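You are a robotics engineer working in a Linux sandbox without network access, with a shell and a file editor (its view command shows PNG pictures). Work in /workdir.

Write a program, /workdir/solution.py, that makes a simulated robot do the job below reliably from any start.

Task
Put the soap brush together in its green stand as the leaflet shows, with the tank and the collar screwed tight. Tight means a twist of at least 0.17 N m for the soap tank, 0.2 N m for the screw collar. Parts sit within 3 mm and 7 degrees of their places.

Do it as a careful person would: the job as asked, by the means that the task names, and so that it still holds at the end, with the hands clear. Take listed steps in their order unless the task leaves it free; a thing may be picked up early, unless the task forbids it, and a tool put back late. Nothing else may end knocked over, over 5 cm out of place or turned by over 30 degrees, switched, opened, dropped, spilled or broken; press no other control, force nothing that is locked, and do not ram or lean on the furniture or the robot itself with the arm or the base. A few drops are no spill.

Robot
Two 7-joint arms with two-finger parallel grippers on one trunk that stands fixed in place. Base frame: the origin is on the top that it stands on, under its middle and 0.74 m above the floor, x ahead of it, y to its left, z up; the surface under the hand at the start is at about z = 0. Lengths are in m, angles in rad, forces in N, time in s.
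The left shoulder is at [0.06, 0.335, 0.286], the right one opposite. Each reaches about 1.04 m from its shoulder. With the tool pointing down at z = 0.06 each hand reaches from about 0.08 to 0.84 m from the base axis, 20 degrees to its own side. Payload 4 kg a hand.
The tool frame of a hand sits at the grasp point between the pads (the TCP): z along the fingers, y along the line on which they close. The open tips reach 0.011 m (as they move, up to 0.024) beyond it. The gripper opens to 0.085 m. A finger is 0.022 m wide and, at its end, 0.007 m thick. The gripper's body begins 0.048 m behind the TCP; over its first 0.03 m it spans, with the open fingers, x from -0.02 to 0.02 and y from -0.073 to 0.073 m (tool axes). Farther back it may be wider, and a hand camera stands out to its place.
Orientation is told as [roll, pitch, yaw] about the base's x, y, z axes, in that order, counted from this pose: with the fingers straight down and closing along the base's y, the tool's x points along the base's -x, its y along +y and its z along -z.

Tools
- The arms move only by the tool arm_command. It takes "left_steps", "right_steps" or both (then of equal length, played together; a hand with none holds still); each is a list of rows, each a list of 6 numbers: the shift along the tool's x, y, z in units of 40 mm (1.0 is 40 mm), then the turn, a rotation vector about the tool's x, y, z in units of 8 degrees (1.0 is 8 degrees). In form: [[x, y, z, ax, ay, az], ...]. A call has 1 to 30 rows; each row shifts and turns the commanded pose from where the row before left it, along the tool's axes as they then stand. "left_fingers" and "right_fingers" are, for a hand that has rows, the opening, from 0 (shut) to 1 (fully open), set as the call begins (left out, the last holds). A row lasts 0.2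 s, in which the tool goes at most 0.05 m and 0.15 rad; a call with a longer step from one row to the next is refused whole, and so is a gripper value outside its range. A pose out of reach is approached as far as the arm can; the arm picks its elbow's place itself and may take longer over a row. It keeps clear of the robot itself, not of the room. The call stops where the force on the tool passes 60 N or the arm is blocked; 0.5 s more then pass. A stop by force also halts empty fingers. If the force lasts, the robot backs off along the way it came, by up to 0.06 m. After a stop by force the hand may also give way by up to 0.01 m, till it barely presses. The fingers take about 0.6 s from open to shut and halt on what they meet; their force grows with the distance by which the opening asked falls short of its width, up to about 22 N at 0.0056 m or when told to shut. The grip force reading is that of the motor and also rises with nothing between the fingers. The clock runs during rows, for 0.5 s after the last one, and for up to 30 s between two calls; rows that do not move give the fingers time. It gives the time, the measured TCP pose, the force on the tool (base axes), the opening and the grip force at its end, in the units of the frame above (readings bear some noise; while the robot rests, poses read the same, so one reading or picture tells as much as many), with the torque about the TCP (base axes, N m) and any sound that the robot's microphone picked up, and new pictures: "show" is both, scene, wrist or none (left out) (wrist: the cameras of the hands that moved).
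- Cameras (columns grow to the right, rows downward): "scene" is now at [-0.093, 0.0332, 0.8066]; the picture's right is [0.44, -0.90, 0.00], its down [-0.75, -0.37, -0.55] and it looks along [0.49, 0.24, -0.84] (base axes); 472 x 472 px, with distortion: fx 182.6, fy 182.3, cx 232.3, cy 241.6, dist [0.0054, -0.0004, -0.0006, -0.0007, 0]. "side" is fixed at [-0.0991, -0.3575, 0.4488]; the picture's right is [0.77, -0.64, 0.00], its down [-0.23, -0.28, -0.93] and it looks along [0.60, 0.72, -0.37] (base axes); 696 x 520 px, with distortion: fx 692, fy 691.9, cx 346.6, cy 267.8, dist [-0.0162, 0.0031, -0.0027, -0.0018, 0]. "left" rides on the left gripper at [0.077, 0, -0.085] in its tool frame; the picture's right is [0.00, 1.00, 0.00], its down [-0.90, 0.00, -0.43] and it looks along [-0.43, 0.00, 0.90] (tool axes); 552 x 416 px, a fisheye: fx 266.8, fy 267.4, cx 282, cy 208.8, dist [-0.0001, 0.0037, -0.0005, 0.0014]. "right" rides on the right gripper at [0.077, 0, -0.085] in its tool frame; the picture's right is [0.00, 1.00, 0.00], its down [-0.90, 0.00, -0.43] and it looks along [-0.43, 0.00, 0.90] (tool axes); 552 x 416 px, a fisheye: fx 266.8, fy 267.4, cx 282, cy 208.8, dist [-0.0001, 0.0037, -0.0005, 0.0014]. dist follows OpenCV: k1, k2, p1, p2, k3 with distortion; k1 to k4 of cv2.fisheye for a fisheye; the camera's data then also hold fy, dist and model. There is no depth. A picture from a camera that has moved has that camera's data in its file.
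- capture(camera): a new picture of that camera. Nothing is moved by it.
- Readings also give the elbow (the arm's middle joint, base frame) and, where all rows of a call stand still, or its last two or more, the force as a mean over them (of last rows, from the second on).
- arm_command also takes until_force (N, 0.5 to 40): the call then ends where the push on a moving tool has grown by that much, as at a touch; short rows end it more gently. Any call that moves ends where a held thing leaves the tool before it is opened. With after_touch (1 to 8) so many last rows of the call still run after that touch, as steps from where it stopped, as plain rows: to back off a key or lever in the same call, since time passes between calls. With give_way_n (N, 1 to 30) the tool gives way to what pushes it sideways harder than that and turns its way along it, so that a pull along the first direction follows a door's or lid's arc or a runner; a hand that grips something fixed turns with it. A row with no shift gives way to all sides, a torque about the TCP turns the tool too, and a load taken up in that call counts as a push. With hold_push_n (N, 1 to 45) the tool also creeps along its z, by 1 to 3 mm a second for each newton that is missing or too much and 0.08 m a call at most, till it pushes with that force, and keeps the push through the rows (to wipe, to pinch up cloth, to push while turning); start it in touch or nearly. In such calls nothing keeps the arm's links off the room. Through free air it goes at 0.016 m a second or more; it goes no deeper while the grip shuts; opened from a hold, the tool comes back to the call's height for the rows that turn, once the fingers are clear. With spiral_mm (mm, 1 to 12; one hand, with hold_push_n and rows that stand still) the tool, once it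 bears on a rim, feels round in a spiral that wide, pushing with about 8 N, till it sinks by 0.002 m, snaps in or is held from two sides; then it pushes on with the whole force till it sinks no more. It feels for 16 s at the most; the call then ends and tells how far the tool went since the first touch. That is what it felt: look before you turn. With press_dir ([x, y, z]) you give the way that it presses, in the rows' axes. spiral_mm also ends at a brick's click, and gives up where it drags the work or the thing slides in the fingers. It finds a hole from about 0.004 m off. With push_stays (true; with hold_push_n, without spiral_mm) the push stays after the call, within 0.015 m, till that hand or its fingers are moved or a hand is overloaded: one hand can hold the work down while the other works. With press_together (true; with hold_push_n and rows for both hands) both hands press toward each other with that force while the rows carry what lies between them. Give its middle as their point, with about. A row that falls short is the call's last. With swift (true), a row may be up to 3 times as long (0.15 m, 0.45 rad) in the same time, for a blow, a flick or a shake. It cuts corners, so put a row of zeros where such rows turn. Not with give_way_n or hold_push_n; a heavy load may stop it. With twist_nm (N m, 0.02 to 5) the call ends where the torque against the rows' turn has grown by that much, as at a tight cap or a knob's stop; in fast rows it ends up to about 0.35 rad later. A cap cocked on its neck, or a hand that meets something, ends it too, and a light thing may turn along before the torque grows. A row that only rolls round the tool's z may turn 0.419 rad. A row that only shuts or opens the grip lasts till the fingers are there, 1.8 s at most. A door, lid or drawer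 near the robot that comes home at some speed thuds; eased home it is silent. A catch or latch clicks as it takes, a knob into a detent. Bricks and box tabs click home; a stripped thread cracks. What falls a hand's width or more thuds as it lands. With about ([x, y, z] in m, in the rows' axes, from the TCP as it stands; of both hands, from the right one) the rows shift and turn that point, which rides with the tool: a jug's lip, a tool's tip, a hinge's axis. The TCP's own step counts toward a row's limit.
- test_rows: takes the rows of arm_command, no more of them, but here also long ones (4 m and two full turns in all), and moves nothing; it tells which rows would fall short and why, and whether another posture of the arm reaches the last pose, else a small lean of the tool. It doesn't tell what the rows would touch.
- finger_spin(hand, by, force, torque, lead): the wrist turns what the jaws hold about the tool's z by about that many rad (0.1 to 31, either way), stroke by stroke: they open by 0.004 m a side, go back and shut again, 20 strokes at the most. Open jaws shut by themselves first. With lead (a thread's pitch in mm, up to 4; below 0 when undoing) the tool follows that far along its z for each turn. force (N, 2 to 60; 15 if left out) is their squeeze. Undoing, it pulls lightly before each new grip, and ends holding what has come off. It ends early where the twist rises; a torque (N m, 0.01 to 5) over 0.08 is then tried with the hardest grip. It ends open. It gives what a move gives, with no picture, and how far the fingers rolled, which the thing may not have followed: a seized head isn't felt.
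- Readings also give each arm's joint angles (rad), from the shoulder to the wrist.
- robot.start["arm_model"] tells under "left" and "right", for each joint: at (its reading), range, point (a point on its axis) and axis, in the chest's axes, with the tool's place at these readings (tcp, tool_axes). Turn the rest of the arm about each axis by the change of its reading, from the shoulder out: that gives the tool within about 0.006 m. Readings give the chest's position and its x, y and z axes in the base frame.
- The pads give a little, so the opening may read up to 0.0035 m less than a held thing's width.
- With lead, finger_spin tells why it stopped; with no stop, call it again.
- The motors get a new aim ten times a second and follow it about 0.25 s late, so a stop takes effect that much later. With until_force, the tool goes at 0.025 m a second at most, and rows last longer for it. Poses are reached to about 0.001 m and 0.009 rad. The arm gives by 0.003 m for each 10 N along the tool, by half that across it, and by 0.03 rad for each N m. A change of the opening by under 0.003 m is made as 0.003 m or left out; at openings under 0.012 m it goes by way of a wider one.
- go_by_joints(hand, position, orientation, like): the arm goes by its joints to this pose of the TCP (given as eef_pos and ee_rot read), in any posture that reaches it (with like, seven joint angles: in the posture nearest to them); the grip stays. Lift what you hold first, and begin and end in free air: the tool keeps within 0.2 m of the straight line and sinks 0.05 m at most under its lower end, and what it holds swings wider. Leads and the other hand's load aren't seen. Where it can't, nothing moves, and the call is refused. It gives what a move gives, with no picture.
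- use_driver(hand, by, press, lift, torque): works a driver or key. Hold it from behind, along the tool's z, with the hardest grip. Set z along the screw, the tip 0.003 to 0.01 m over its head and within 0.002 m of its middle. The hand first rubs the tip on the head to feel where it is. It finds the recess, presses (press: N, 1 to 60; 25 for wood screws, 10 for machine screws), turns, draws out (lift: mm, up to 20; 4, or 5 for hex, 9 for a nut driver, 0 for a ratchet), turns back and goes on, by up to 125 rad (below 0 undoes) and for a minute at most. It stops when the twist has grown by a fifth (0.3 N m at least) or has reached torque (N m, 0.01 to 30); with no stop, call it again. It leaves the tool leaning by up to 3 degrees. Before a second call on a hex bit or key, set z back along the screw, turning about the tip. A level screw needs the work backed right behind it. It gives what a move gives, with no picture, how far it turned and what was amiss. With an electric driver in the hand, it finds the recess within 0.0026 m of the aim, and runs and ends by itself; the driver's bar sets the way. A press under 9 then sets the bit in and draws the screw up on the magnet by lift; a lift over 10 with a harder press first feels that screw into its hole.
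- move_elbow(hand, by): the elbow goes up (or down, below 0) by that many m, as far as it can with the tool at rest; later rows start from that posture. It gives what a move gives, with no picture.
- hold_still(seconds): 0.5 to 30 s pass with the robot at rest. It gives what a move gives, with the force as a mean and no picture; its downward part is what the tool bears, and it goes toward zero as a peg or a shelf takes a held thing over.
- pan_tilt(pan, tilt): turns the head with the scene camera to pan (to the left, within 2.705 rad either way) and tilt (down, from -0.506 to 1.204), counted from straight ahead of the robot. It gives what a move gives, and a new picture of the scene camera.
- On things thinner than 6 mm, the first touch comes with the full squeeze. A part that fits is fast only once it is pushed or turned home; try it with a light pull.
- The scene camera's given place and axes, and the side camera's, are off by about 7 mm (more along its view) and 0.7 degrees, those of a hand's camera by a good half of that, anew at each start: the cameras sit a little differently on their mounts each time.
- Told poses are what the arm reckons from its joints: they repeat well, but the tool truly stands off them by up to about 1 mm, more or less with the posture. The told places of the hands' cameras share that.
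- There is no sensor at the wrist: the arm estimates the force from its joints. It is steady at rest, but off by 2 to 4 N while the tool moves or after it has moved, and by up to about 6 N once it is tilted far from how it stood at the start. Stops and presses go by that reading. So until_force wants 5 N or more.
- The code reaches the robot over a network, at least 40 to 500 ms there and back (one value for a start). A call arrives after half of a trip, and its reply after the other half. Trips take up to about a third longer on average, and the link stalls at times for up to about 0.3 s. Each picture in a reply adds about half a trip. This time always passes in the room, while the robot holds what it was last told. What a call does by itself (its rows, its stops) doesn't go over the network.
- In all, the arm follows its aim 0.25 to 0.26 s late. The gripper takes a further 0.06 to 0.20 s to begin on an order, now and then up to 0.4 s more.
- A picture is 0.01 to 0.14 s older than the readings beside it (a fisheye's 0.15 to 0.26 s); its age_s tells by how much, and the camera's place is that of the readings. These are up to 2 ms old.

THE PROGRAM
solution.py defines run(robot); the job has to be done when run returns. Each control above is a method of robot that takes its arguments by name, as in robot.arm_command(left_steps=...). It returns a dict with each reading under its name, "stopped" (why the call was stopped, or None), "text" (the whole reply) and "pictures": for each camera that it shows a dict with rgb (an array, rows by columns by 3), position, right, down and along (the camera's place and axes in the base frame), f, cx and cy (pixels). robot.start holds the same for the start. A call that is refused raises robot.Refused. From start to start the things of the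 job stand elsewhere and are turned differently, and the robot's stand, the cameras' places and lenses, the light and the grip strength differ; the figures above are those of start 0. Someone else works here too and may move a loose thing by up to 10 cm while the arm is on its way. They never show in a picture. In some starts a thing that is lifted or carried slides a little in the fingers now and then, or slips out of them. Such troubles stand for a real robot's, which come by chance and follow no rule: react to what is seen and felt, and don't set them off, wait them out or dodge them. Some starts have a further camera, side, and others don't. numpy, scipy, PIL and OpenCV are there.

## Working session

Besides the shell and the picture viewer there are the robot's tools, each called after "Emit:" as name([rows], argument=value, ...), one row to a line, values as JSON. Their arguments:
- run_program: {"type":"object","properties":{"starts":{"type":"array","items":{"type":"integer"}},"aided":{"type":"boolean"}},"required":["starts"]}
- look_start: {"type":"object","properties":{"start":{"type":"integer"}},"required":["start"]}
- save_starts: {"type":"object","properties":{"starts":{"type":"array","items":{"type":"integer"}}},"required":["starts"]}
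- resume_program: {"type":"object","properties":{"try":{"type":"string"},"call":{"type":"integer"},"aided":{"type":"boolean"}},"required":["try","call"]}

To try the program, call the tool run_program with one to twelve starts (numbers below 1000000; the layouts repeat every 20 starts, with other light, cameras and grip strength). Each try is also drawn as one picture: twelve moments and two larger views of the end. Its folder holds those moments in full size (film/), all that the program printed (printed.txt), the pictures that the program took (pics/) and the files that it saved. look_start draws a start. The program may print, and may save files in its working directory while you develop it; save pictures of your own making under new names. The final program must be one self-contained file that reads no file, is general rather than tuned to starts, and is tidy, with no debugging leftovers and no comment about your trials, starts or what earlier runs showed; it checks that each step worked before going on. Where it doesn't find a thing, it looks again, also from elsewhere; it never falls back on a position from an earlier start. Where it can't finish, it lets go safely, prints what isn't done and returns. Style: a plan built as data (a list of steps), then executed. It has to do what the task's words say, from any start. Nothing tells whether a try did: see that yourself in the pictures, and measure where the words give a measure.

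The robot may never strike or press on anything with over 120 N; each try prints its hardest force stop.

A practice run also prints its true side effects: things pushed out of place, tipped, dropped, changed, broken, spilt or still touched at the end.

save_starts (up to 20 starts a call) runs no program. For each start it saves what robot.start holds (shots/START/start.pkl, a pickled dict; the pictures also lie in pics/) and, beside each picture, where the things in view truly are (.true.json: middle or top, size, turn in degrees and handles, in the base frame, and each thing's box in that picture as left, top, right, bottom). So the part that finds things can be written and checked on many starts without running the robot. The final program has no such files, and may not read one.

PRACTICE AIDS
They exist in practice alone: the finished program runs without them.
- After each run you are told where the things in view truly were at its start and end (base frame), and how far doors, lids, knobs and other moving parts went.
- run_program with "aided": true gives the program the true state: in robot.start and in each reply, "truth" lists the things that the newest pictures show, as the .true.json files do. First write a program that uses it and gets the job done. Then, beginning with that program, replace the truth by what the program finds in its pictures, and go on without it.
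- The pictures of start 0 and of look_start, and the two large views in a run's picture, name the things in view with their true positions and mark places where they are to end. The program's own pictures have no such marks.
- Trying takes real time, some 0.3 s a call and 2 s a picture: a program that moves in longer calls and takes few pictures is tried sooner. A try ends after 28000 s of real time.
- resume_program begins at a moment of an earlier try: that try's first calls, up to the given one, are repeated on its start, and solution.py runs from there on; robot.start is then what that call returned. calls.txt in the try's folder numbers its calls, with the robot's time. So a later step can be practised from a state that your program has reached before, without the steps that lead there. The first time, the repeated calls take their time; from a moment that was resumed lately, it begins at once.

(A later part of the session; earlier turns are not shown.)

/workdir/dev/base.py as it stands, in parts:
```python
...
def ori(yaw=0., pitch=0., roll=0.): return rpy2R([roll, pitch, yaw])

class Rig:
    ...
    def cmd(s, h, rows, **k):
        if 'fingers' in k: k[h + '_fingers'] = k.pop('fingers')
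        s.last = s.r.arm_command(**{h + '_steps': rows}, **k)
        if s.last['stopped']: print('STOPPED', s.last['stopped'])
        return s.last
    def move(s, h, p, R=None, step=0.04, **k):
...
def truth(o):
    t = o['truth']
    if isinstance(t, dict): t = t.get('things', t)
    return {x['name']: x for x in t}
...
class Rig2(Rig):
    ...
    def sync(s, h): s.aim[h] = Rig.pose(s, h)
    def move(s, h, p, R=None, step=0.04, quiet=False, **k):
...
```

Emit:
resume_program(try="011_start3", call=109, aided=true)

```text
start 3: the program ran to its end; ended at 205 s after 19 calls; force stops 0; side effects: sb head is still touched; sb tank is still touched; picture: runs/014_start3/film.png
truly, at the start (base frame, m): brush stand middle [0.364, 0.137, 0.011], turned 129.0 degrees; bristle head middle [0.482, 0.302, 0.019], turned 69.0 degrees; soap valve middle [0.367, 0.303, 0.013], turned -83.0 degrees; pump spring middle [0.269, 0.08, 0.013], turned -114.0 degrees; pump piston middle [0.243, 0.19, 0.014], turned -60.0 degrees; pump button middle [0.443, -0.129, 0.01], turned -62.0 degrees; soap tank middle [0.271, 0.006, 0.026], turned 73.0 degrees; screw collar middle [0.491, 0.196, 0.007], turned 78.0 degrees; caddy divider middle [0.328, -0.193, 0.081], turned 0.0 degrees; olive slice middle [0.411, 0.51, 0.021], turned -90.0 degrees; salami slice middle [0.329, 0.51, 0.021], turned -90.0 degrees; serving board middle [0.429, 0.51, 0.005], turned -90.0 degrees; leaflet middle [0.637, 0.11, 0.133], turned -90.0 degrees; plate hoop middle [0.328, -0.223, 0.052], turned -90.0 degrees; garlic dip middle [0.494, 0.545, 0.024], turned -90.0 degrees; pesto dip middle [0.534, 0.475, 0.024], turned -90.0 degrees
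truly, at the end (base frame, m): brush stand middle [0.365, 0.136, 0.011], turned 128.0 degrees; bristle head middle [0.365, 0.136, 0.025], turned 68.0 degrees; soap valve middle [0.365, 0.136, 0.047], turned -91.0 degrees; pump spring middle [0.365, 0.136, 0.063], turned -121.0 degrees; pump piston middle [0.366, 0.136, 0.08], turned -73.0 degrees; pump button middle [0.443, -0.129, 0.01], turned -62.0 degrees; soap tank middle [0.365, 0.136, 0.061], turned -148.0 degrees; screw collar middle [0.491, 0.196, 0.007], turned 78.0 degrees; leaflet middle [0.637, 0.11, 0.133], turned -90.0 degrees; caddy divider middle [0.328, -0.193, 0.081], turned 0.0 degrees; plate hoop middle [0.328, -0.223, 0.052], turned -90.0 degrees; salami slice middle [0.329, 0.51, 0.021], turned -90.0 degrees; olive slice middle [0.411, 0.51, 0.021], turned -90.0 degrees; drain bung middle [0.226, -0.22, 0.013], turned -90.0 degrees; pesto dip middle [0.534, 0.475, 0.024], turned -90.0 degrees; serving board middle [0.429, 0.51, 0.005], turned -90.0 degrees
urn about the tool's z of: [4.887, -2.618]"] None
move left [0.365  0.1355 0.22  ] err [ 0.8  0.  -0.2] [-0.002  0.01  -0.005] F [0.2, 0.3, 0.7] T [-0.08, 0.16, -0.11] w 0.0723 t 192.9 q [1.447, 0.393, 1.196, 1.92, -0.412, 1.115, -1.04]
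move left [0.365  0.1355 0.12  ] err [-0.2 -0.9  0.2] [-0.002  0.01  -0.005] F [1.6, 0.8, 0.4] T [-0.07, 0.51, 0.13] w 0.0723 t 198.3 q [1.269, 0.555, 0.995, 2.077, -0.632, 0.855, -0.853]
down l [0.3648, 0.1346, 0.1202] [-0.007, -0.007, -2.187] F [1.6, 0.8, 0.4] T [-0.07, 0.51, 0.13] 0.0723 198.3 -0.853 [('stand', [0.365, 0.136], 0.0, 128.0, 0), (' head', [0.365, 0.136], 0.006, 68.0, 0), (' tank', [0.365, 0.136], 0.035, -148.0, 0), ('utton', [0.443, -0.129], 0.0, -62.0, 0), ('ollar', [0.491, 0.196], 0.0, 78.0, 0)] [] None
move left [0.365  0.1355 0.086 ] err [ 0.2 -0.6 -0.4] [-0.     0.009 -0.005] F [-0.5, -1.2, -0.6] T [0.05, 0.24, 0.23] w 0.0723 t 200.4 q [1.211, 0.625, 0.929, 2.112, -0.737, 0.778, -0.761]
down l [0.3652, 0.1349, 0.0856] [-0.007, -0.005, -2.187] F [-0.5, -1.2, -0.6] T [0.05, 0.24, 0.23] 0.0723 200.4 -0.761 [('stand', [0.365, 0.136], 0.0, 128.0, 0), (' head', [0.365, 0.136], 0.006, 68.0, 0), (' tank', [0.365, 0.136], 0.035, -148.0, 0), ('utton', [0.443, -0.129], 0.0, -62.0, 0), ('ollar', [0.491, 0.196], 0.0, 78.0, 0)] [] None
move left [0.365  0.1355 0.086 ] err [ 0.1 -0.5 -0.6] [0.001 0.007 0.002] F [-0.5, -0.4, -1.7] T [0.08, 0.26, -0.03] w 0.0723 t 202.0 q [1.26, 0.661, 1.012, 2.117, -0.796, 0.819, -1.107]
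back l [0.3651, 0.135, 0.0854] [-0.007, 0.0, -1.78] F [-0.5, -0.4, -1.7] T [0.08, 0.26, -0.03] 0.0723 202.0 -1.107 [('stand', [0.365, 0.136], 0.0, 128.0, 0), (' head', [0.365, 0.136], 0.006, 68.0, 0), (' tank', [0.365, 0.136], 0.035, -148.0, 0), ('utton', [0.443, -0.129], 0.0, -62.0, 0), ('ollar', [0.491, 0.196], 0.0, 78.0, 0)] [] None
shut l [0.3649, 0.1348, 0.0857] [-0.007, 0.0, -1.782] F [-0.1, 0.5, -1.2] T [-0.03, 0.24, -0.07] 0.0521 203.8 -1.108 [('stand', [0.365, 0.136], 0.0, 128.0, 0), (' head', [0.365, 0.136], 0.006, 68.0, 0), (' tank', [0.365, 0.136], 0.035, -148.0, 0), ('utton', [0.443, -0.129], 0.0, -62.0, 0), ('ollar', [0.491, 0.196], 0.0, 78.0, 0)] [] None
rest l [0.3649, 0.1348, 0.0857] [-0.007, 0.0, -1.782] F [0.0, 0.2, -1.0] T [0.02, 0.29, -0.04] 0.0521 205.4 -1.108 [('stand', [0.365, 0.136], 0.0, 128.0, 0), (' head', [0.365, 0.136], 0.006, 68.0, 0), (' tank', [0.365, 0.136], 0.035, -148.0, 0), ('utton', [0.443, -0.129], 0.0, -62.0, 0), ('ollar', [0.491, 0.196], 0.0, 78.0, 0)] [] None
```

```bash
cd /workdir && cat runs/014_start3/printed.txt | cut -c1-470 | head -32; ls runs/014_start3/pics | grep png | tr '\n' ' '; tail -2 runs/014_start3/calls.txt
```

```text
holder [0.36339252 0.13320428 0.0423445 ] [ 0.          1.18682389 -2.18166156]
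move left [0.365  0.1355 0.22  ] err [ 1.  -0.9 -0.6] [ 0.     0.006 -0.005] F [-1.1, 0.0, 1.5] T [-0.04, -0.03, 0.07] w 0.0723 t 169.0 q [1.552, 0.824, 1.756, 1.922, -0.808, 1.47, -0.557]
move left [0.365  0.2355 0.25  ] err [ 1.4 -1.6 -0.4] [-0.002  0.01  -0.005] F [0.7, 1.5, 0.7] T [-0.22, 0.19, -0.15] w 0.0723 t 171.0 q [1.44, 0.674, 1.841, 1.972, -0.649, 1.426, -0.368]
[1.417, 0.22, 1.342, 1.972, -0.239, 1.138, -0.932]
hop [ 0.6   0.07  0.1   2.1  -0.    0.67  2.1 ] [0.525, 0.07, 0.019, 2.1, -0.002, 0.677, 2.105] [ 0.391 -0.145  0.233] [0.3909, -0.1449, 0.2324] 176.1 None
hop [ 0.74  0.25  0.06  2.22 -0.02  0.08  1.4 ] [0.742, 0.246, 0.066, 2.222, -0.044, 0.08, 1.424] [ 0.428 -0.033  0.192] [0.4279, -0.0328, 0.1916] 179.0 None
hop [ 0.88  0.43  0.03  2.33 -0.04 -0.51  0.71] [0.88, 0.428, 0.028, 2.335, -0.051, -0.513, 0.714] [0.415 0.066 0.182] [0.4154, 0.0662, 0.1829] 181.8 None
hop [ 1.02  0.61  0.    2.45 -0.06 -1.1   0.01] [1.004, 0.609, -0.019, 2.449, -0.065, -1.103, 0.023] [0.363 0.133 0.202] [0.363, 0.1336, 0.2025] 184.6 None
move right [0.3528 0.118  0.1098] err [-0.9 -0.8 -1.1] [-0.003  0.004 -0.004] F [5.1, -3.5, -0.2] T [0.27, 0.19, 0.75] w 0.0851 t 186.0 q [1.009, 0.967, -0.024, 2.491, -0.07, -1.499, -0.003]
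move right [0.3528 0.118  0.0498] err [-0.1 -0.6  0.3] [-0.     0.003 -0.004] F [3.1, -2.4, -1.1] T [0.22, 0.06, 0.48] w 0.0851 t 187.2 q [1.011, 1.175, -0.021, 2.428, -0.065, -1.646, -0.012]
move right [0.3634 0.1332 0.0423] err [ 0.5 -0.5 -0.1] [-0.002  0.003 -0.005] F [3.9, -4.4, -3.6] T [0.61, -0.16, 0.78] w 0.0851 t 188.8 q [1.016, 1.171, -0.005, 2.363, -0.058, -1.578, -0.021]
in r [0.3639, 0.1327, 0.0422] [-0.003, 1.184, -2.189] F [3.9, -4.4, -3.6] T [0.61, -0.16, 0.78] 0.0851 188.8 -0.021 [('stand', [0.365, 0.136], 0.0, 128.0, 0), (' head', [0.365, 0.135], 0.006, 68.0, 0), (' tank', [0.365, 0.135], 0.035, -148.0, 0), ('utton', [0.443, -0.129], 0.0, -62.0, 0), ('ollar', [0.491, 0.196], 0.0, 78.0, 0)] ["right joints allow a turn about the tool's z of: [4.887, -2.618]"] None
shut r [0.3632, 0.133, 0.0428] [-0.009, 1.185, -2.192] F [3.3, -4.9, -3.6] T [0.81, -0.18, 0.78] 0.0528 190.6 -0.021 [('stand', [0.365, 0.136], 0.0, 128.0, 0), (' head', [0.365, 0.136], 0.006, 68.0, 0), (' tank', [0.365, 0.136], 0.035, -148.0, 0), ('utton', [0.443, -0.129], 0.0, -62.0, 0), ('ollar', [0.491, 0.196], 0.0, 78.0, 0)] ["right joints allow a turn about the tool's z of: [4.887, -2.618]"] None
move left [0.365  0.1355 0.22  ] err [ 0.8  0.  -0.2] [-0.002  0.01  -0.005] F [0.2, 0.3, 0.7] T [-0.08, 0.16, -0.11] w 0.0723 t 192.9 q [1.447, 0.393, 1.196, 1.92, -0.412, 1.115, -1.04]
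move left [0.365  0.1355 0.12  ] err [-0.2 -0.9  0.2] [-0.002  0.01  -0.005] F [1.6, 0.8, 0.4] T [-0.07, 0.51, 0.13] w 0.0723 t 198.3 q [1.269, 0.555, 0.995, 2.077, -0.632, 0.855, -0.853]
down l [0.3648, 0.1346, 0.1202] [-0.007, -0.007, -2.187] F [1.6, 0.8, 0.4] T [-0.07, 0.51, 0.13] 0.0723 198.3 -0.853 [('stand', [0.365, 0.136], 0.0, 128.0, 0), (' head', [0.365, 0.136], 0.006, 68.0, 0), (' tank', [0.365, 0.136], 0.035, -148.0, 0), ('utton', [0.443, -0.129], 0.0, -62.0, 0), ('ollar', [0.491, 0.196], 0.0, 78.0, 0)] [] None
move left [0.365  0.1355 0.086 ] err [ 0.2 -0.6 -0.4] [-0.     0.009 -0.005] F [-0.5, -1.2, -0.6] T [0.05, 0.24, 0.23] w 0.0723 t 200.4 q [1.211, 0.625, 0.929, 2.112, -0.737, 0.778, -0.761]
down l [0.3652, 0.1349, 0.0856] [-0.007, -0.005, -2.187] F [-0.5, -1.2, -0.6] T [0.05, 0.24, 0.23] 0.0723 200.4 -0.761 [('stand', [0.365, 0.136], 0.0, 128.0, 0), (' head', [0.365, 0.136], 0.006, 68.0, 0), (' tank', [0.365, 0.136], 0.035, -148.0, 0), ('utton', [0.443, -0.129], 0.0, -62.0, 0), ('ollar', [0.491, 0.196], 0.0, 78.0, 0)] [] None
move left [0.365  0.1355 0.086 ] err [ 0.1 -0.5 -0.6] [0.001 0.007 0.002] F [-0.5, -0.4, -1.7] T [0.08, 0.26, -0.03] w 0.0723 t 202.0 q [1.26, 0.661, 1.012, 2.117, -0.796, 0.819, -1.107]
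back l [0.3651, 0.135, 0.0854] [-0.007, 0.0, -1.78] F [-0.5, -0.4, -1.7] T [0.08, 0.26, -0.03] 0.0723 202.0 -1.107 [('stand', [0.365, 0.136], 0.0, 128.0, 0), (' head', [0.365, 0.136], 0.006, 68.0, 0), (' tank', [0.365, 0.136], 0.035, -148.0, 0), ('utton', [0.443, -0.129], 0.0, -62.0, 0), ('ollar', [0.491, 0.196], 0.0, 78.0, 0)] [] None
shut l [0.3649, 0.1348, 0.0857] [-0.007, 0.0, -1.782] F [-0.1, 0.5, -1.2] T [-0.03, 0.24, -0.07] 0.0521 203.8 -1.108 [('stand', [0.365, 0.136], 0.0, 128.0, 0), (' head', [0.365, 0.136], 0.006, 68.0, 0), (' tank', [0.365, 0.136], 0.035, -148.0, 0), ('utton', [0.443, -0.129], 0.0, -62.0, 0), ('ollar', [0.491, 0.196], 0.0, 78.0, 0)] [] None
rest l [0.3649, 0.1348, 0.0857] [-0.007, 0.0, -1.782] F [0.0, 0.2, -1.0] T [0.02, 0.29, -0.04] 0.0521 205.4 -1.108 [('stand', [0.365, 0.136], 0.0, 128.0, 0), (' head', [0.365, 0.136], 0.006, 68.0, 0), (' tank', [0.365, 0.136], 0.035, -148.0, 0), ('utton', [0.443, -0.129], 0.0, -62.0, 0), ('ollar', [0.491, 0.196], 0.0, 78.0, 0)] [] None
141_left.png 141_scene.png 150_right.png 150_scene.png 151_right.png 151_scene.png 152_right.png 152_scene.png 153_right.png 153_scene.png 154_side.png 156_left.png 156_scene.png 157_left.png 157_scene.png 158_left.png 158_scene.png 159_left.png 159_scene.png 160_side.png 127 204.1 s capture
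128 205.4 s arm_command
```

```bash
cd /workdir && cat > dev/e13.py <<'EOF'
def run(robot):
    g = Rig2(robot); h = 'left'; H = 'right'
    def lk(o, tag):
        T = truth(o)
        print(tag, round(math.degrees(o['left_ee_rot'][2]), 1), round(math.degrees(o['right_ee_rot'][2]), 2), o['left_eef_pos'][2], 'F', o['left_wrist_force'], 'Tz', o['left_torque'][2], 'TzH', o['right_torque'][2], o['left_width'], o['right_width'], [(n[-5:], T[n]['yaw']) for n in ('brush stand', 'bristle head', 'soap tank') if n in T], [l for l in o['text'].split('\n') if not l.startswith(('left', 'right', 'chest', 'head', 'time'))], o['stopped'])
    for k in range(24):
        o = g.cmd(h, [[0,0,0,0,0,0.25]] + [[0]*6]*5); lk(o, k)
EOF
cat dev/base.py dev/kin.py dev/e13.py > solution.py
```

```text
(no output)
```

Emit:
resume_program(try="014_start3", call=128, aided=true)

```text
start 3: the program ran to its end; ended at 250 s after 24 calls; force stops 0; side effects: sb head is still touched; sb tank is still touched; picture: runs/015_start3/film.png
truly, at the start (base frame, m): brush stand middle [0.364, 0.137, 0.011], turned 129.0 degrees; bristle head middle [0.482, 0.302, 0.019], turned 69.0 degrees; soap valve middle [0.367, 0.303, 0.013], turned -83.0 degrees; pump spring middle [0.269, 0.08, 0.013], turned -114.0 degrees; pump piston middle [0.243, 0.19, 0.014], turned -60.0 degrees; pump button middle [0.443, -0.129, 0.01], turned -62.0 degrees; soap tank middle [0.271, 0.006, 0.026], turned 73.0 degrees; screw collar middle [0.491, 0.196, 0.007], turned 78.0 degrees; caddy divider middle [0.328, -0.193, 0.081], turned 0.0 degrees; olive slice middle [0.411, 0.51, 0.021], turned -90.0 degrees; salami slice middle [0.329, 0.51, 0.021], turned -90.0 degrees; serving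 board middle [0.429, 0.51, 0.005], turned -90.0 degrees; leaflet middle [0.637, 0.11, 0.133], turned -90.0 degrees; plate hoop middle [0.328, -0.223, 0.052], turned -90.0 degrees; garlic dip middle [0.494, 0.545, 0.024], turned -90.0 degrees; pesto dip middle [0.534, 0.475, 0.024], turned -90.0 degrees
truly, at the end (base frame, m): brush stand middle [0.365, 0.136, 0.011], turned 128.0 degrees; bristle head middle [0.365, 0.135, 0.025], turned 68.0 degrees; soap valve middle [0.365, 0.136, 0.047], turned -91.0 degrees; pump spring middle [0.365, 0.136, 0.063], turned -122.0 degrees; pump piston middle [0.366, 0.136, 0.08], turned -73.0 degrees; pump button middle [0.443, -0.129, 0.01], turned -62.0 degrees; soap tank middle [0.365, 0.135, 0.061], turned 164.0 degrees; screw collar middle [0.491, 0.196, 0.007], turned 78.0 degrees; leaflet middle [0.637, 0.11, 0.133], turned -90.0 degrees; caddy divider middle [0.328, -0.193, 0.081], turned 0.0 degrees; plate hoop middle [0.328, -0.223, 0.052], turned -90.0 degrees; salami slice middle [0.329, 0.51, 0.021], turned -90.0 degrees; olive slice middle [0.411, 0.51, 0.021], turned -90.0 degrees; drain bung middle [0.226, -0.22, 0.013], turned -90.0 degrees; pesto dip middle [0.534, 0.475, 0.024], turned -90.0 degrees; serving board middle [0.429, 0.51, 0.005], turned -90.0 degrees
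k', -160.0)] [] None
6 -116.1 -125.71 0.0856 F [-0.7, -1.0, 0.8] Tz 0.09 TzH 0.74 0.0521 0.0528 [('stand', 128.0), (' head', 68.0), (' tank', -162.0)] [] None
7 -118.1 -125.59 0.0856 F [0.2, -1.3, 1.4] Tz 0.11 TzH 0.75 0.0521 0.0528 [('stand', 128.0), (' head', 68.0), (' tank', -164.0)] [] None
8 -120.0 -125.71 0.0856 F [-0.3, -2.0, 1.0] Tz 0.12 TzH 0.74 0.0521 0.0528 [('stand', 128.0), (' head', 68.0), (' tank', -166.0)] [] None
9 -122.2 -125.71 0.0856 F [0.0, -2.1, 1.2] Tz 0.15 TzH 0.68 0.0521 0.0528 [('stand', 128.0), (' head', 68.0), (' tank', -168.0)] [] None
10 -124.0 -125.71 0.0856 F [0.0, -2.0, 0.9] Tz 0.15 TzH 0.69 0.0521 0.0528 [('stand', 128.0), (' head', 68.0), (' tank', -170.0)] [] None
11 -125.9 -125.71 0.0855 F [-0.5, -1.9, -0.4] Tz 0.17 TzH 0.69 0.0521 0.0528 [('stand', 128.0), (' head', 68.0), (' tank', -172.0)] [] None
12 -128.0 -125.71 0.0855 F [0.5, -1.5, -0.8] Tz 0.14 TzH 0.7 0.0521 0.0528 [('stand', 128.0), (' head', 68.0), (' tank', -174.0)] [] None
13 -129.9 -125.71 0.0855 F [0.7, -0.5, -1.8] Tz 0.11 TzH 0.73 0.0521 0.0528 [('stand', 128.0), (' head', 68.0), (' tank', -176.0)] [] None
14 -132.2 -125.59 0.0855 F [-0.2, -0.2, -2.0] Tz 0.08 TzH 0.74 0.0521 0.0528 [('stand', 128.0), (' head', 68.0), (' tank', -178.0)] [] None
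15 -134.0 -125.31 0.0855 F [-0.6, 0.5, -1.2] Tz 0.09 TzH 0.77 0.0521 0.0528 [('stand', 128.0), (' head', 68.0), (' tank', -180.0)] [] None
16 -136.3 -125.59 0.0855 F [-0.8, 0.5, -0.1] Tz 0.05 TzH 0.73 0.0521 0.0528 [('stand', 128.0), (' head', 68.0), (' tank', 178.0)] [] None
17 -138.1 -125.59 0.0854 F [-0.7, 2.0, 0.7] Tz 0.1 TzH 0.72 0.0521 0.0528 [('stand', 128.0), (' head', 68.0), (' tank', 176.0)] [] None
18 -140.0 -125.59 0.0854 F [-0.7, 1.0, 0.1] Tz 0.0 TzH 0.74 0.0521 0.0528 [('stand', 128.0), (' head', 68.0), (' tank', 174.0)] [] None
19 -142.0 -125.71 0.0854 F [-0.4, 1.6, 0.2] Tz 0.04 TzH 0.66 0.0521 0.0528 [('stand', 128.0), (' head', 68.0), (' tank', 172.0)] [] None
20 -144.0 -125.59 0.0854 F [0.6, 0.2, -0.3] Tz 0.06 TzH 0.6 0.0521 0.0528 [('stand', 128.0), (' head', 68.0), (' tank', 170.0)] [] None
21 -145.9 -125.71 0.0854 F [1.4, -0.5, -0.2] Tz 0.06 TzH 0.58 0.0521 0.0528 [('stand', 128.0), (' head', 68.0), (' tank', 168.0)] [] None
22 -148.1 -125.82 0.0854 F [-0.1, 1.8, 1.1] Tz 0.19 TzH 0.61 0.0521 0.0528 [('stand', 128.0), (' head', 68.0), (' tank', 166.0)] [] None
23 -150.0 -125.42 0.0854 F [-0.5, 0.4, 0.2] Tz 0.13 TzH 0.64 0.0521 0.0528 [('stand', 128.0), (' head', 68.0), (' tank', 164.0)] [] None
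```

```bash
cd /workdir && cat > dev/e14.py <<'EOF'
def run(robot):
    g = Rig2(robot); h = 'left'; H = 'right'
    def lk(o, tag):
        T = truth(o)
        print(tag, round(math.degrees(o['left_ee_rot'][2]), 1), round(math.degrees(o['right_ee_rot'][2]), 2), o['left_eef_pos'][2], 'F', o['left_wrist_force'], 'Tz', o['left_torque'][2], 'TzH', o['right_torque'][2], [(T[n]['yaw']) for n in ('brush stand', 'bristle head', 'soap tank') if n in T], [l for l in o['text'].split('\n') if not l.startswith(('left', 'right', 'chest', 'head', 'time'))], o['stopped'])
    for s in range(3):
        o = g.cmd(h, [[0]*6]*2, fingers=0.85); lk(o, 'open')
        o = g.cmd(h, [[0,0,0,0,0,-2]]*3); lk(o, 'back')
        o = g.cmd(h, [[0]*6]*2, fingers=0.); lk(o, 'shut')
        for k in range(12):
            o = g.cmd(h, [[0,0,0,0,0,0.5]] + [[0]*6]*4); lk(o, k)
EOF
cat dev/base.py dev/kin.py dev/e14.py > solution.py; tail -1 runs/015_start3/calls.txt
```

```text
152 249.8 s arm_command
```

Emit:
resume_program(try="015_start3", call=152, aided=true)

```text
start 3: the program ran to its end; ended at 324 s after 45 calls; force stops 0; side effects: sb head is still touched; sb tank is still touched; picture: runs/016_start3/film.png
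truly, at the start (base frame, m): brush stand middle [0.364, 0.137, 0.011], turned 129.0 degrees; bristle head middle [0.482, 0.302, 0.019], turned 69.0 degrees; soap valve middle [0.367, 0.303, 0.013], turned -83.0 degrees; pump spring middle [0.269, 0.08, 0.013], turned -114.0 degrees; pump piston middle [0.243, 0.19, 0.014], turned -60.0 degrees; pump button middle [0.443, -0.129, 0.01], turned -62.0 degrees; soap tank middle [0.271, 0.006, 0.026], turned 73.0 degrees; screw collar middle [0.491, 0.196, 0.007], turned 78.0 degrees; caddy divider middle [0.328, -0.193, 0.081], turned 0.0 degrees; olive slice middle [0.411, 0.51, 0.021], turned -90.0 degrees; salami slice middle [0.329, 0.51, 0.021], turned -90.0 degrees; serving board middle [0.429, 0.51, 0.005], turned -90.0 degrees; leaflet middle [0.637, 0.11, 0.133], turned -90.0 degrees; plate hoop middle [0.328, -0.223, 0.052], turned -90.0 degrees; garlic dip middle [0.494, 0.545, 0.024], turned -90.0 degrees; pesto dip middle [0.534, 0.475, 0.024], turned -90.0 degrees
truly, at the end (base frame, m): brush stand middle [0.365, 0.136, 0.011], turned 128.0 degrees; bristle head middle [0.365, 0.135, 0.025], turned 65.0 degrees; soap valve middle [0.365, 0.136, 0.047], turned -94.0 degrees; pump spring middle [0.365, 0.136, 0.063], turned -125.0 degrees; pump piston middle [0.366, 0.136, 0.08], turned -76.0 degrees; pump button middle [0.443, -0.129, 0.01], turned -62.0 degrees; soap tank middle [0.365, 0.135, 0.06], turned 56.0 degrees; screw collar middle [0.491, 0.196, 0.007], turned 78.0 degrees; leaflet middle [0.637, 0.11, 0.133], turned -90.0 degrees; caddy divider middle [0.328, -0.193, 0.081], turned 0.0 degrees; plate hoop middle [0.328, -0.223, 0.052], turned -90.0 degrees; salami slice middle [0.329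, 0.51, 0.021], turned -90.0 degrees; olive slice middle [0.411, 0.51, 0.021], turned -90.0 degrees; drain bung middle [0.226, -0.22, 0.013], turned -90.0 degrees; pesto dip middle [0.534, 0.475, 0.024], turned -90.0 degrees; serving board middle [0.429, 0.51, 0.005], turned -90.0 degrees
.2 -125.71 0.0853 F [1.4, 1.0, 1.7] Tz 0.07 TzH 0.81 [128.0, 68.0, 116.0] [] None
0 -106.2 -125.71 0.0852 F [-1.0, -0.1, 0.9] Tz 0.08 TzH 0.78 [128.0, 68.0, 112.0] [] None
1 -110.0 -125.71 0.0852 F [-1.0, 0.3, -0.8] Tz 0.12 TzH 0.79 [128.0, 68.0, 109.0] [] None
2 -114.0 -125.71 0.0852 F [-1.1, -1.3, 0.0] Tz 0.07 TzH 0.74 [128.0, 68.0, 105.0] [] None
3 -117.9 -125.82 0.0852 F [-0.4, -0.7, -0.2] Tz 0.14 TzH 0.78 [128.0, 68.0, 101.0] [] None
4 -122.0 -125.88 0.0851 F [-3.9, -1.6, -1.3] Tz 0.13 TzH 0.77 [128.0, 68.0, 97.0] [] None
5 -126.2 -125.71 0.0851 F [-1.2, 0.6, -1.2] Tz 0.05 TzH 0.91 [128.0, 68.0, 92.0] [] None
6 -130.1 -125.71 0.0851 F [-0.6, 0.4, -1.0] Tz 0.09 TzH 0.93 [128.0, 68.0, 88.0] [] None
7 -134.2 -125.76 0.0851 F [-0.9, 1.0, -1.7] Tz 0.16 TzH 0.82 [128.0, 68.0, 84.0] [] None
8 -138.0 -126.11 0.0851 F [-0.5, 0.0, -1.9] Tz 0.15 TzH 0.79 [128.0, 68.0, 81.0] [] None
9 -141.9 -126.22 0.085 F [-2.5, 0.2, -0.3] Tz 0.15 TzH 0.6 [128.0, 67.0, 77.0] [] None
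10 -145.7 -126.22 0.085 F [-1.9, -0.2, -0.1] Tz 0.2 TzH 0.52 [128.0, 67.0, 73.0] [] None
11 -149.9 -126.28 0.085 F [-3.2, 0.4, 0.0] Tz 0.2 TzH 0.57 [128.0, 67.0, 69.0] [] None
open -150.4 -125.59 0.0854 F [-1.4, 0.5, 0.0] Tz -0.04 TzH 0.79 [128.0, 68.0, 69.0] [] None
back -101.9 -125.59 0.0852 F [0.4, -2.3, -2.3] Tz 0.06 TzH 0.77 [128.0, 68.0, 69.0] [] None
shut -102.2 -125.59 0.0855 F [-0.5, -1.2, -1.7] Tz 0.08 TzH 0.77 [128.0, 68.0, 69.0] [] None
0 -105.8 -126.11 0.0855 F [-1.1, -1.1, -1.5] Tz 0.36 TzH 0.52 [128.0, 67.0, 66.0] [] None
1 -109.7 -126.11 0.0855 F [-0.9, 0.1, -0.9] Tz 0.37 TzH 0.51 [128.0, 67.0, 62.0] [] None
2 -113.5 -126.39 0.0855 F [-1.6, -0.8, 1.4] Tz 0.54 TzH 0.36 [128.0, 67.0, 58.0] [] None
3 -116.0 -127.77 0.0854 F [-1.3, -2.1, 1.6] Tz 1.41 TzH -0.65 [128.0, 65.0, 56.0] [] None
4 -120.0 -127.54 0.0853 F [-1.2, -0.6, 0.7] Tz 1.17 TzH -0.46 [128.0, 65.0, 56.0] [] None
5 -124.5 -127.37 0.0852 F [-2.7, -1.7, 1.1] Tz 1.1 TzH -0.25 [128.0, 65.0, 56.0] [] None
6 -128.8 -127.02 0.0855 F [0.4, 0.0, 0.8] Tz 0.93 TzH -0.07 [128.0, 66.0, 57.0] [] None
7 -133.1 -126.8 0.0857 F [0.8, -1.5, 0.3] Tz 0.55 TzH 0.21 [128.0, 66.0, 57.0] [] None
8 -136.2 -127.37 0.0858 F [1.7, -0.9, 0.8] Tz 1.0 TzH -0.26 [128.0, 65.0, 56.0] [] None
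9 -139.6 -127.71 0.0859 F [2.9, -1.2, 2.0] Tz 1.39 TzH -0.63 [128.0, 64.0, 55.0] [] None
10 -144.1 -127.31 0.0856 F [-0.4, -1.8, 0.6] Tz 1.23 TzH -0.32 [128.0, 65.0, 55.0] [] None
11 -148.4 -127.2 0.0857 F [-1.2, -0.6, -0.2] Tz 1.15 TzH -0.14 [128.0, 65.0, 56.0] [] None
```

```bash
cd /workdir && cat runs/016_start3/printed.txt | cut -c1-200
```

```text
open -150.0 -125.59 0.0854 F [-0.2, -0.1, 0.1] Tz 0.04 TzH 0.95 [128.0, 68.0, 165.0] [] None
back -102.0 -125.59 0.0854 F [1.2, -1.3, -0.2] Tz 0.01 TzH 0.94 [128.0, 68.0, 164.0] [] None
shut -102.2 -125.59 0.0858 F [0.8, -1.1, -0.2] Tz 0.01 TzH 1.0 [128.0, 68.0, 164.0] [] None
0 -105.9 -125.71 0.0858 F [0.3, -0.3, -2.0] Tz 0.04 TzH 0.95 [128.0, 68.0, 161.0] [] None
1 -110.1 -125.59 0.0857 F [0.3, -1.1, -1.7] Tz -0.02 TzH 0.97 [128.0, 68.0, 157.0] [] None
2 -114.2 -125.59 0.0857 F [-1.1, -0.8, 0.1] Tz 0.02 TzH 0.98 [128.0, 68.0, 152.0] [] None
3 -117.9 -125.71 0.0857 F [-1.8, -1.1, -0.6] Tz 0.09 TzH 0.88 [128.0, 68.0, 149.0] [] None
4 -122.0 -125.76 0.0856 F [-1.6, -1.2, 0.3] Tz 0.1 TzH 0.9 [128.0, 68.0, 145.0] [] None
5 -126.1 -125.71 0.0856 F [-0.6, -0.8, 0.6] Tz 0.04 TzH 0.89 [128.0, 68.0, 140.0] [] None
6 -130.2 -125.71 0.0856 F [-1.4, -1.4, 0.8] Tz 0.03 TzH 0.94 [128.0, 68.0, 136.0] [] None
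7 -134.0 -125.71 0.0855 F [-1.5, -1.9, 0.8] Tz 0.03 TzH 0.94 [128.0, 68.0, 133.0] [] None
8 -138.0 -125.71 0.0855 F [-2.3, -1.5, 1.2] Tz 0.04 TzH 0.92 [128.0, 68.0, 129.0] [] None
9 -142.1 -125.71 0.0855 F [-0.5, 0.3, 1.1] Tz 0.13 TzH 0.91 [128.0, 68.0, 124.0] [] None
10 -146.2 -125.99 0.0855 F [-2.2, 1.2, 0.7] Tz 0.21 TzH 0.91 [128.0, 68.0, 120.0] [] None
11 -150.0 -125.82 0.0854 F [-0.9, 0.3, -0.2] Tz 0.07 TzH 0.97 [128.0, 68.0, 117.0] [] None
open -150.5 -125.59 0.0855 F [0.7, 0.1, 0.0] Tz 0.05 TzH 1.04 [128.0, 68.0, 116.0] [] None
back -102.2 -125.59 0.085 F [-0.1, 0.7, 2.0] Tz 0.13 TzH 1.05 [128.0, 68.0, 116.0] [] None
shut -102.2 -125.71 0.0853 F [1.4, 1.0, 1.7] Tz 0.07 TzH 0.81 [128.0, 68.0, 116.0] [] None
0 -106.2 -125.71 0.0852 F [-1.0, -0.1, 0.9] Tz 0.08 TzH 0.78 [128.0, 68.0, 112.0] [] None
1 -110.0 -125.71 0.0852 F [-1.0, 0.3, -0.8] Tz 0.12 TzH 0.79 [128.0, 68.0, 109.0] [] None
2 -114.0 -125.71 0.0852 F [-1.1, -1.3, 0.0] Tz 0.07 TzH 0.74 [128.0, 68.0, 105.0] [] None
3 -117.9 -125.82 0.0852 F [-0.4, -0.7, -0.2] Tz 0.14 TzH 0.78 [128.0, 68.0, 101.0] [] None
4 -122.0 -125.88 0.0851 F [-3.9, -1.6, -1.3] Tz 0.13 TzH 0.77 [128.0, 68.0, 97.0] [] None
5 -126.2 -125.71 0.0851 F [-1.2, 0.6, -1.2] Tz 0.05 TzH 0.91 [128.0, 68.0, 92.0] [] None
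6 -130.1 -125.71 0.0851 F [-0.6, 0.4, -1.0] Tz 0.09 TzH 0.93 [128.0, 68.0, 88.0] [] None
7 -134.2 -125.76 0.0851 F [-0.9, 1.0, -1.7] Tz 0.16 TzH 0.82 [128.0, 68.0, 84.0] [] None
8 -138.0 -126.11 0.0851 F [-0.5, 0.0, -1.9] Tz 0.15 TzH 0.79 [128.0, 68.0, 81.0] [] None
9 -141.9 -126.22 0.085 F [-2.5, 0.2, -0.3] Tz 0.15 TzH 0.6 [128.0, 67.0, 77.0] [] None
10 -145.7 -126.22 0.085 F [-1.9, -0.2, -0.1] Tz 0.2 TzH 0.52 [128.0, 67.0, 73.0] [] None
11 -149.9 -126.28 0.085 F [-3.2, 0.4, 0.0] Tz 0.2 TzH 0.57 [128.0, 67.0, 69.0] [] None
open -150.4 -125.59 0.0854 F [-1.4, 0.5, 0.0] Tz -0.04 TzH 0.79 [128.0, 68.0, 69.0] [] None
back -101.9 -125.59 0.0852 F [0.4, -2.3, -2.3] Tz 0.06 TzH 0.77 [128.0, 68.0, 69.0] [] None
shut -102.2 -125.59 0.0855 F [-0.5, -1.2, -1.7] Tz 0.08 TzH 0.77 [128.0, 68.0, 69.0] [] None
0 -105.8 -126.11 0.0855 F [-1.1, -1.1, -1.5] Tz 0.36 TzH 0.52 [128.0, 67.0, 66.0] [] None
1 -109.7 -126.11 0.0855 F [-0.9, 0.1, -0.9] Tz 0.37 TzH 0.51 [128.0, 67.0, 62.0] [] None
2 -113.5 -126.39 0.0855 F [-1.6, -0.8, 1.4] Tz 0.54 TzH 0.36 [128.0, 67.0, 58.0] [] None
3 -116.0 -127.77 0.0854 F [-1.3, -2.1, 1.6] Tz 1.41 TzH -0.65 [128.0, 65.0, 56.0] [] None
4 -120.0 -127.54 0.0853 F [-1.2, -0.6, 0.7] Tz 1.17 TzH -0.46 [128.0, 65.0, 56.0] [] None
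5 -124.5 -127.37 0.0852 F [-2.7, -1.7, 1.1] Tz 1.1 TzH -0.25 [128.0, 65.0, 56.0] [] None
6 -128.8 -127.02 0.0855 F [0.4, 0.0, 0.8] Tz 0.93 TzH -0.07 [128.0, 66.0, 57.0] [] None
7 -133.1 -126.8 0.0857 F [0.8, -1.5, 0.3] Tz 0.55 TzH 0.21 [128.0, 66.0, 57.0] [] None
8 -136.2 -127.37 0.0858 F [1.7, -0.9, 0.8] Tz 1.0 TzH -0.26 [128.0, 65.0, 56.0] [] None
9 -139.6 -127.71 0.0859 F [2.9, -1.2, 2.0] Tz 1.39 TzH -0.63 [128.0, 64.0, 55.0] [] None
10 -144.1 -127.31 0.0856 F [-0.4, -1.8, 0.6] Tz 1.23 TzH -0.32 [128.0, 65.0, 55.0] [] None
11 -148.4 -127.2 0.0857 F [-1.2, -0.6, -0.2] Tz 1.15 TzH -0.14 [128.0, 65.0, 56.0] [] None
```

```bash
cd /workdir && cat > dev/e15.py <<'EOF'
def run(robot):
    g = Rig2(robot); h = 'left'; H = 'right'
    c = np.array([0.365, 0.1355]); a = math.radians(55)
    o = g.cmd(h, [[0]*6]*2, fingers=0.75); g.sync(h); g.sync(H)
    y0 = a - math.pi
    for d in (0, -0.6, -0.8, -1.0, -1.2, -1.4, -1.6, -1.8, 0, 0.6, 0.8, 1.0, 1.2, 1.4, 1.6, 1.8, 0):
        o = g.move(h, [c[0], c[1], 0.086], ori(y0 + d), until_force=8, quiet=True)
        print(d, round(o['left_ee_rot'][2] - y0, 2), o['left_wrist_force'], o['left_torque'], o['right_wrist_force'], o['stopped'], [l for l in o['text'].split('\n') if not l.startswith(('left_', 'right_', 'chest', 'head', 'time', 'right joints', 'left joints'))])
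EOF
cat dev/base.py dev/kin.py dev/e15.py > solution.py; tail -1 runs/016_start3/calls.txt
```

```text
197 323.7 s arm_command
```

Emit:
resume_program(try="016_start3", call=188, aided=true)

```text
start 3: the program ran to its end; ended at 333 s after 18 calls; force stops 0; side effects: sb head is still touched; sb tank is still touched; picture: runs/017_start3/film.png
truly, at the start (base frame, m): brush stand middle [0.364, 0.137, 0.011], turned 129.0 degrees; bristle head middle [0.482, 0.302, 0.019], turned 69.0 degrees; soap valve middle [0.367, 0.303, 0.013], turned -83.0 degrees; pump spring middle [0.269, 0.08, 0.013], turned -114.0 degrees; pump piston middle [0.243, 0.19, 0.014], turned -60.0 degrees; pump button middle [0.443, -0.129, 0.01], turned -62.0 degrees; soap tank middle [0.271, 0.006, 0.026], turned 73.0 degrees; screw collar middle [0.491, 0.196, 0.007], turned 78.0 degrees; caddy divider middle [0.328, -0.193, 0.081], turned 0.0 degrees; olive slice middle [0.411, 0.51, 0.021], turned -90.0 degrees; salami slice middle [0.329, 0.51, 0.021], turned -90.0 degrees; serving board middle [0.429, 0.51, 0.005], turned -90.0 degrees; leaflet middle [0.637, 0.11, 0.133], turned -90.0 degrees; plate hoop middle [0.328, -0.223, 0.052], turned -90.0 degrees; garlic dip middle [0.494, 0.545, 0.024], turned -90.0 degrees; pesto dip middle [0.534, 0.475, 0.024], turned -90.0 degrees
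truly, at the end (base frame, m): brush stand middle [0.355, 0.129, 0.011], turned 124.0 degrees; bristle head middle [0.353, 0.128, 0.029], turned 68.0 degrees; soap valve middle [0.349, 0.127, 0.05], turned -92.0 degrees; pump spring middle [0.348, 0.125, 0.066], turned -122.0 degrees; pump piston middle [0.346, 0.124, 0.083], turned -73.0 degrees; pump button middle [0.443, -0.129, 0.01], turned -62.0 degrees; soap tank middle [0.348, 0.125, 0.063], turned 59.0 degrees; screw collar middle [0.491, 0.196, 0.007], turned 78.0 degrees; leaflet middle [0.637, 0.11, 0.133], turned -90.0 degrees; caddy divider middle [0.328, -0.193, 0.081], turned 0.0 degrees; plate hoop middle [0.328, -0.223, 0.052], turned -90.0 degrees; drain bung middle [0.226, -0.22, 0.013], turned -90.0 degrees; salami slice middle [0.329, 0.51, 0.021], turned -90.0 degrees; olive slice middle [0.411, 0.51, 0.021], turned -90.0 degrees; plate hoop middle [0.328, -0.253, 0.052], turned -90.0 degrees; pesto dip middle [0.534, 0.475, 0.024], turned -90.0 degrees
w lies on the row's line, as far along as the tool got ["stopped in row 3 (left hand): the force on the tool changed by as much as was asked; the commanded pose now lies on the row's line, as far along as the tool got"]
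STOPPED stopped in row 3 (left hand): the force on the tool changed by as much as was asked; the commanded pose now lies on the row's line, as far along as the tool got
  SHORT []
1.4 0.05 [-0.3, 0.4, 1.1] [-0.09, 0.11, 0.22] [5.0, -3.4, -2.1] stopped in row 3 (left hand): the force on the tool changed by as much as was asked; the commanded pose now lies on the row's line, as far along as the tool got ["stopped in row 3 (left hand): the force on the tool changed by as much as was asked; the commanded pose now lies on the row's line, as far along as the tool got"]
STOPPED stopped in row 3 (left hand): the force on the tool changed by as much as was asked; the commanded pose now lies on the row's line, as far along as the tool got
  SHORT []
1.6 0.21 [-2.6, 2.3, 0.8] [-0.46, -0.25, 0.02] [4.5, -4.6, -0.8] stopped in row 3 (left hand): the force on the tool changed by as much as was asked; the commanded pose now lies on the row's line, as far along as the tool got ["stopped in row 3 (left hand): the force on the tool changed by as much as was asked; the commanded pose now lies on the row's line, as far along as the tool got"]
STOPPED stopped in row 3 (left hand): the force on the tool changed by as much as was asked; the commanded pose now lies on the row's line, as far along as the tool got
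  SHORT []
1.8 0.37 [-1.5, 0.3, 0.5] [-0.11, -0.05, 0.19] [4.0, -6.3, 0.0] stopped in row 3 (left hand): the force on the tool changed by as much as was asked; the commanded pose now lies on the row's line, as far along as the tool got ["stopped in row 3 (left hand): the force on the tool changed by as much as was asked; the commanded pose now lies on the row's line, as far along as the tool got"]
STOPPED stopped in row 3 (left hand): the force on the tool changed by as much as was asked; the commanded pose now lies on the row's line, as far along as the tool got
  SHORT []
0 0.07 [-1.1, 1.4, 0.4] [-0.05, -0.09, 0.08] [4.6, -5.0, -1.1] stopped in row 3 (left hand): the force on the tool changed by as much as was asked; the commanded pose now lies on the row's line, as far along as the tool got ["stopped in row 3 (left hand): the force on the tool changed by as much as was asked; the commanded pose now lies on the row's line, as far along as the tool got"]
```

```bash
cd /workdir && cat runs/017_start3/printed.txt | cut -c1-300
```

```text
0 0.0 [-0.8, -0.4, -0.7] [0.09, -0.06, -0.03] [3.9, -3.2, -1.4] None []
-0.6 -0.59 [-1.9, -1.7, 1.3] [0.26, -0.16, 0.19] [4.2, -3.4, -1.4] None []
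-0.8 -0.8 [-3.2, 0.1, 2.5] [0.03, -0.36, 0.05] [4.2, -3.6, -1.4] None []
-1.0 5.29 [2.0, 0.3, 2.7] [-0.12, 0.14, -0.03] [3.0, -4.4, -1.4] None []
STOPPED stopped in row 2 (left hand): the force on the tool changed by as much as was asked; the commanded pose now lies on the row's line, as far along as the tool got
  SHORT []
-1.2 5.16 [1.8, -0.4, 2.1] [0.02, 0.4, 0.0] [3.5, -4.1, -1.4] stopped in row 2 (left hand): the force on the tool changed by as much as was asked; the commanded pose now lies on the row's line, as far along as the tool got ["stopped in row 2 (left hand): the force on the tool changed by as much as w
STOPPED stopped in row 3 (left hand): the force on the tool changed by as much as was asked (hand on the other arm); the commanded pose now lies on the row's line, as far along as the tool got
  SHORT []
-1.4 4.9 [0.5, -0.3, 1.1] [0.19, 0.27, 0.01] [4.6, -3.7, -2.2] stopped in row 3 (left hand): the force on the tool changed by as much as was asked (hand on the other arm); the commanded pose now lies on the row's line, as far along as the tool got ["stopped in row 3 (left hand): the force on the too
STOPPED stopped in row 2 (left hand): the force on the tool changed by as much as was asked (hand on the other arm); the commanded pose now lies on the row's line, as far along as the tool got
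  SHORT []
-1.6 4.79 [0.9, 0.8, 2.0] [-0.05, 0.23, -0.04] [2.8, -2.6, -3.2] stopped in row 2 (left hand): the force on the tool changed by as much as was asked (hand on the other arm); the commanded pose now lies on the row's line, as far along as the tool got ["stopped in row 2 (left hand): the force on the t
STOPPED stopped in row 3 (left hand): the force on the tool changed by as much as was asked (hand on the other arm); the commanded pose now lies on the row's line, as far along as the tool got
  SHORT []
-1.8 4.68 [0.4, 0.2, -0.7] [0.09, 0.08, 0.05] [3.6, -2.7, 0.3] stopped in row 3 (left hand): the force on the tool changed by as much as was asked (hand on the other arm); the commanded pose now lies on the row's line, as far along as the tool got ["stopped in row 3 (left hand): the force on the too
STOPPED stopped in row 3 (left hand): the force on the tool changed by as much as was asked (hand on the other arm); the commanded pose now lies on the row's line, as far along as the tool got
  SHORT []
0 4.81 [0.4, -1.1, 1.5] [0.25, 0.12, 0.06] [3.9, -3.1, -1.0] stopped in row 3 (left hand): the force on the tool changed by as much as was asked (hand on the other arm); the commanded pose now lies on the row's line, as far along as the tool got ["stopped in row 3 (left hand): the force on the tool 
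STOPPED stopped in row 8 (left hand): the force on the tool changed by as much as was asked; the commanded pose now lies on the row's line, as far along as the tool got
  SHORT []
0.6 -0.69 [-1.4, 0.8, 1.0] [-0.1, -0.08, 0.09] [5.7, -4.4, -1.2] stopped in row 8 (left hand): the force on the tool changed by as much as was asked; the commanded pose now lies on the row's line, as far along as the tool got ["stopped in row 8 (left hand): the force on the tool changed by as much a
STOPPED stopped in row 4 (left hand): the force on the tool changed by as much as was asked; the commanded pose now lies on the row's line, as far along as the tool got
  SHORT []
0.8 -0.4 [-0.1, -1.2, 2.3] [0.11, 0.14, 0.01] [6.5, -5.0, 0.3] stopped in row 4 (left hand): the force on the tool changed by as much as was asked; the commanded pose now lies on the row's line, as far along as the tool got ["stopped in row 4 (left hand): the force on the tool changed by as much as 
STOPPED stopped in row 3 (left hand): the force on the tool changed by as much as was asked; the commanded pose now lies on the row's line, as far along as the tool got
  SHORT []
1.0 -0.26 [-1.0, 0.3, 1.7] [0.09, 0.16, 0.1] [6.1, -3.1, -2.1] stopped in row 3 (left hand): the force on the tool changed by as much as was asked; the commanded pose now lies on the row's line, as far along as the tool got ["stopped in row 3 (left hand): the force on the tool changed by as much as 
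STOPPED stopped in row 3 (left hand): the force on the tool changed by as much as was asked; the commanded pose now lies on the row's line, as far along as the tool got
  SHORT []
1.2 -0.1 [-1.2, 1.0, 2.0] [-0.18, 0.01, 0.1] [5.8, -2.5, -2.1] stopped in row 3 (left hand): the force on the tool changed by as much as was asked; the commanded pose now lies on the row's line, as far along as the tool got ["stopped in row 3 (left hand): the force on the tool changed by as much as 
STOPPED stopped in row 3 (left hand): the force on the tool changed by as much as was asked; the commanded pose now lies on the row's line, as far along as the tool got
  SHORT []
1.4 0.05 [-0.3, 0.4, 1.1] [-0.09, 0.11, 0.22] [5.0, -3.4, -2.1] stopped in row 3 (left hand): the force on the tool changed by as much as was asked; the commanded pose now lies on the row's line, as far along as the tool got ["stopped in row 3 (left hand): the force on the tool changed by as much as
STOPPED stopped in row 3 (left hand): the force on the tool changed by as much as was asked; the commanded pose now lies on the row's line, as far along as the tool got
  SHORT []
1.6 0.21 [-2.6, 2.3, 0.8] [-0.46, -0.25, 0.02] [4.5, -4.6, -0.8] stopped in row 3 (left hand): the force on the tool changed by as much as was asked; the commanded pose now lies on the row's line, as far along as the tool got ["stopped in row 3 (left hand): the force on the tool changed by as much a
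STOPPED stopped in row 3 (left hand): the force on the tool changed by as much as was asked; the commanded pose now lies on the row's line, as far along as the tool got
  SHORT []
1.8 0.37 [-1.5, 0.3, 0.5] [-0.11, -0.05, 0.19] [4.0, -6.3, 0.0] stopped in row 3 (left hand): the force on the tool changed by as much as was asked; the commanded pose now lies on the row's line, as far along as the tool got ["stopped in row 3 (left hand): the force on the tool changed by as much as
STOPPED stopped in row 3 (left hand): the force on the tool changed by as much as was asked; the commanded pose now lies on the row's line, as far along as the tool got
  SHORT []
0 0.07 [-1.1, 1.4, 0.4] [-0.05, -0.09, 0.08] [4.6, -5.0, -1.1] stopped in row 3 (left hand): the force on the tool changed by as much as was asked; the commanded pose now lies on the row's line, as far along as the tool got ["stopped in row 3 (left hand): the force on the tool changed by as much as 
```

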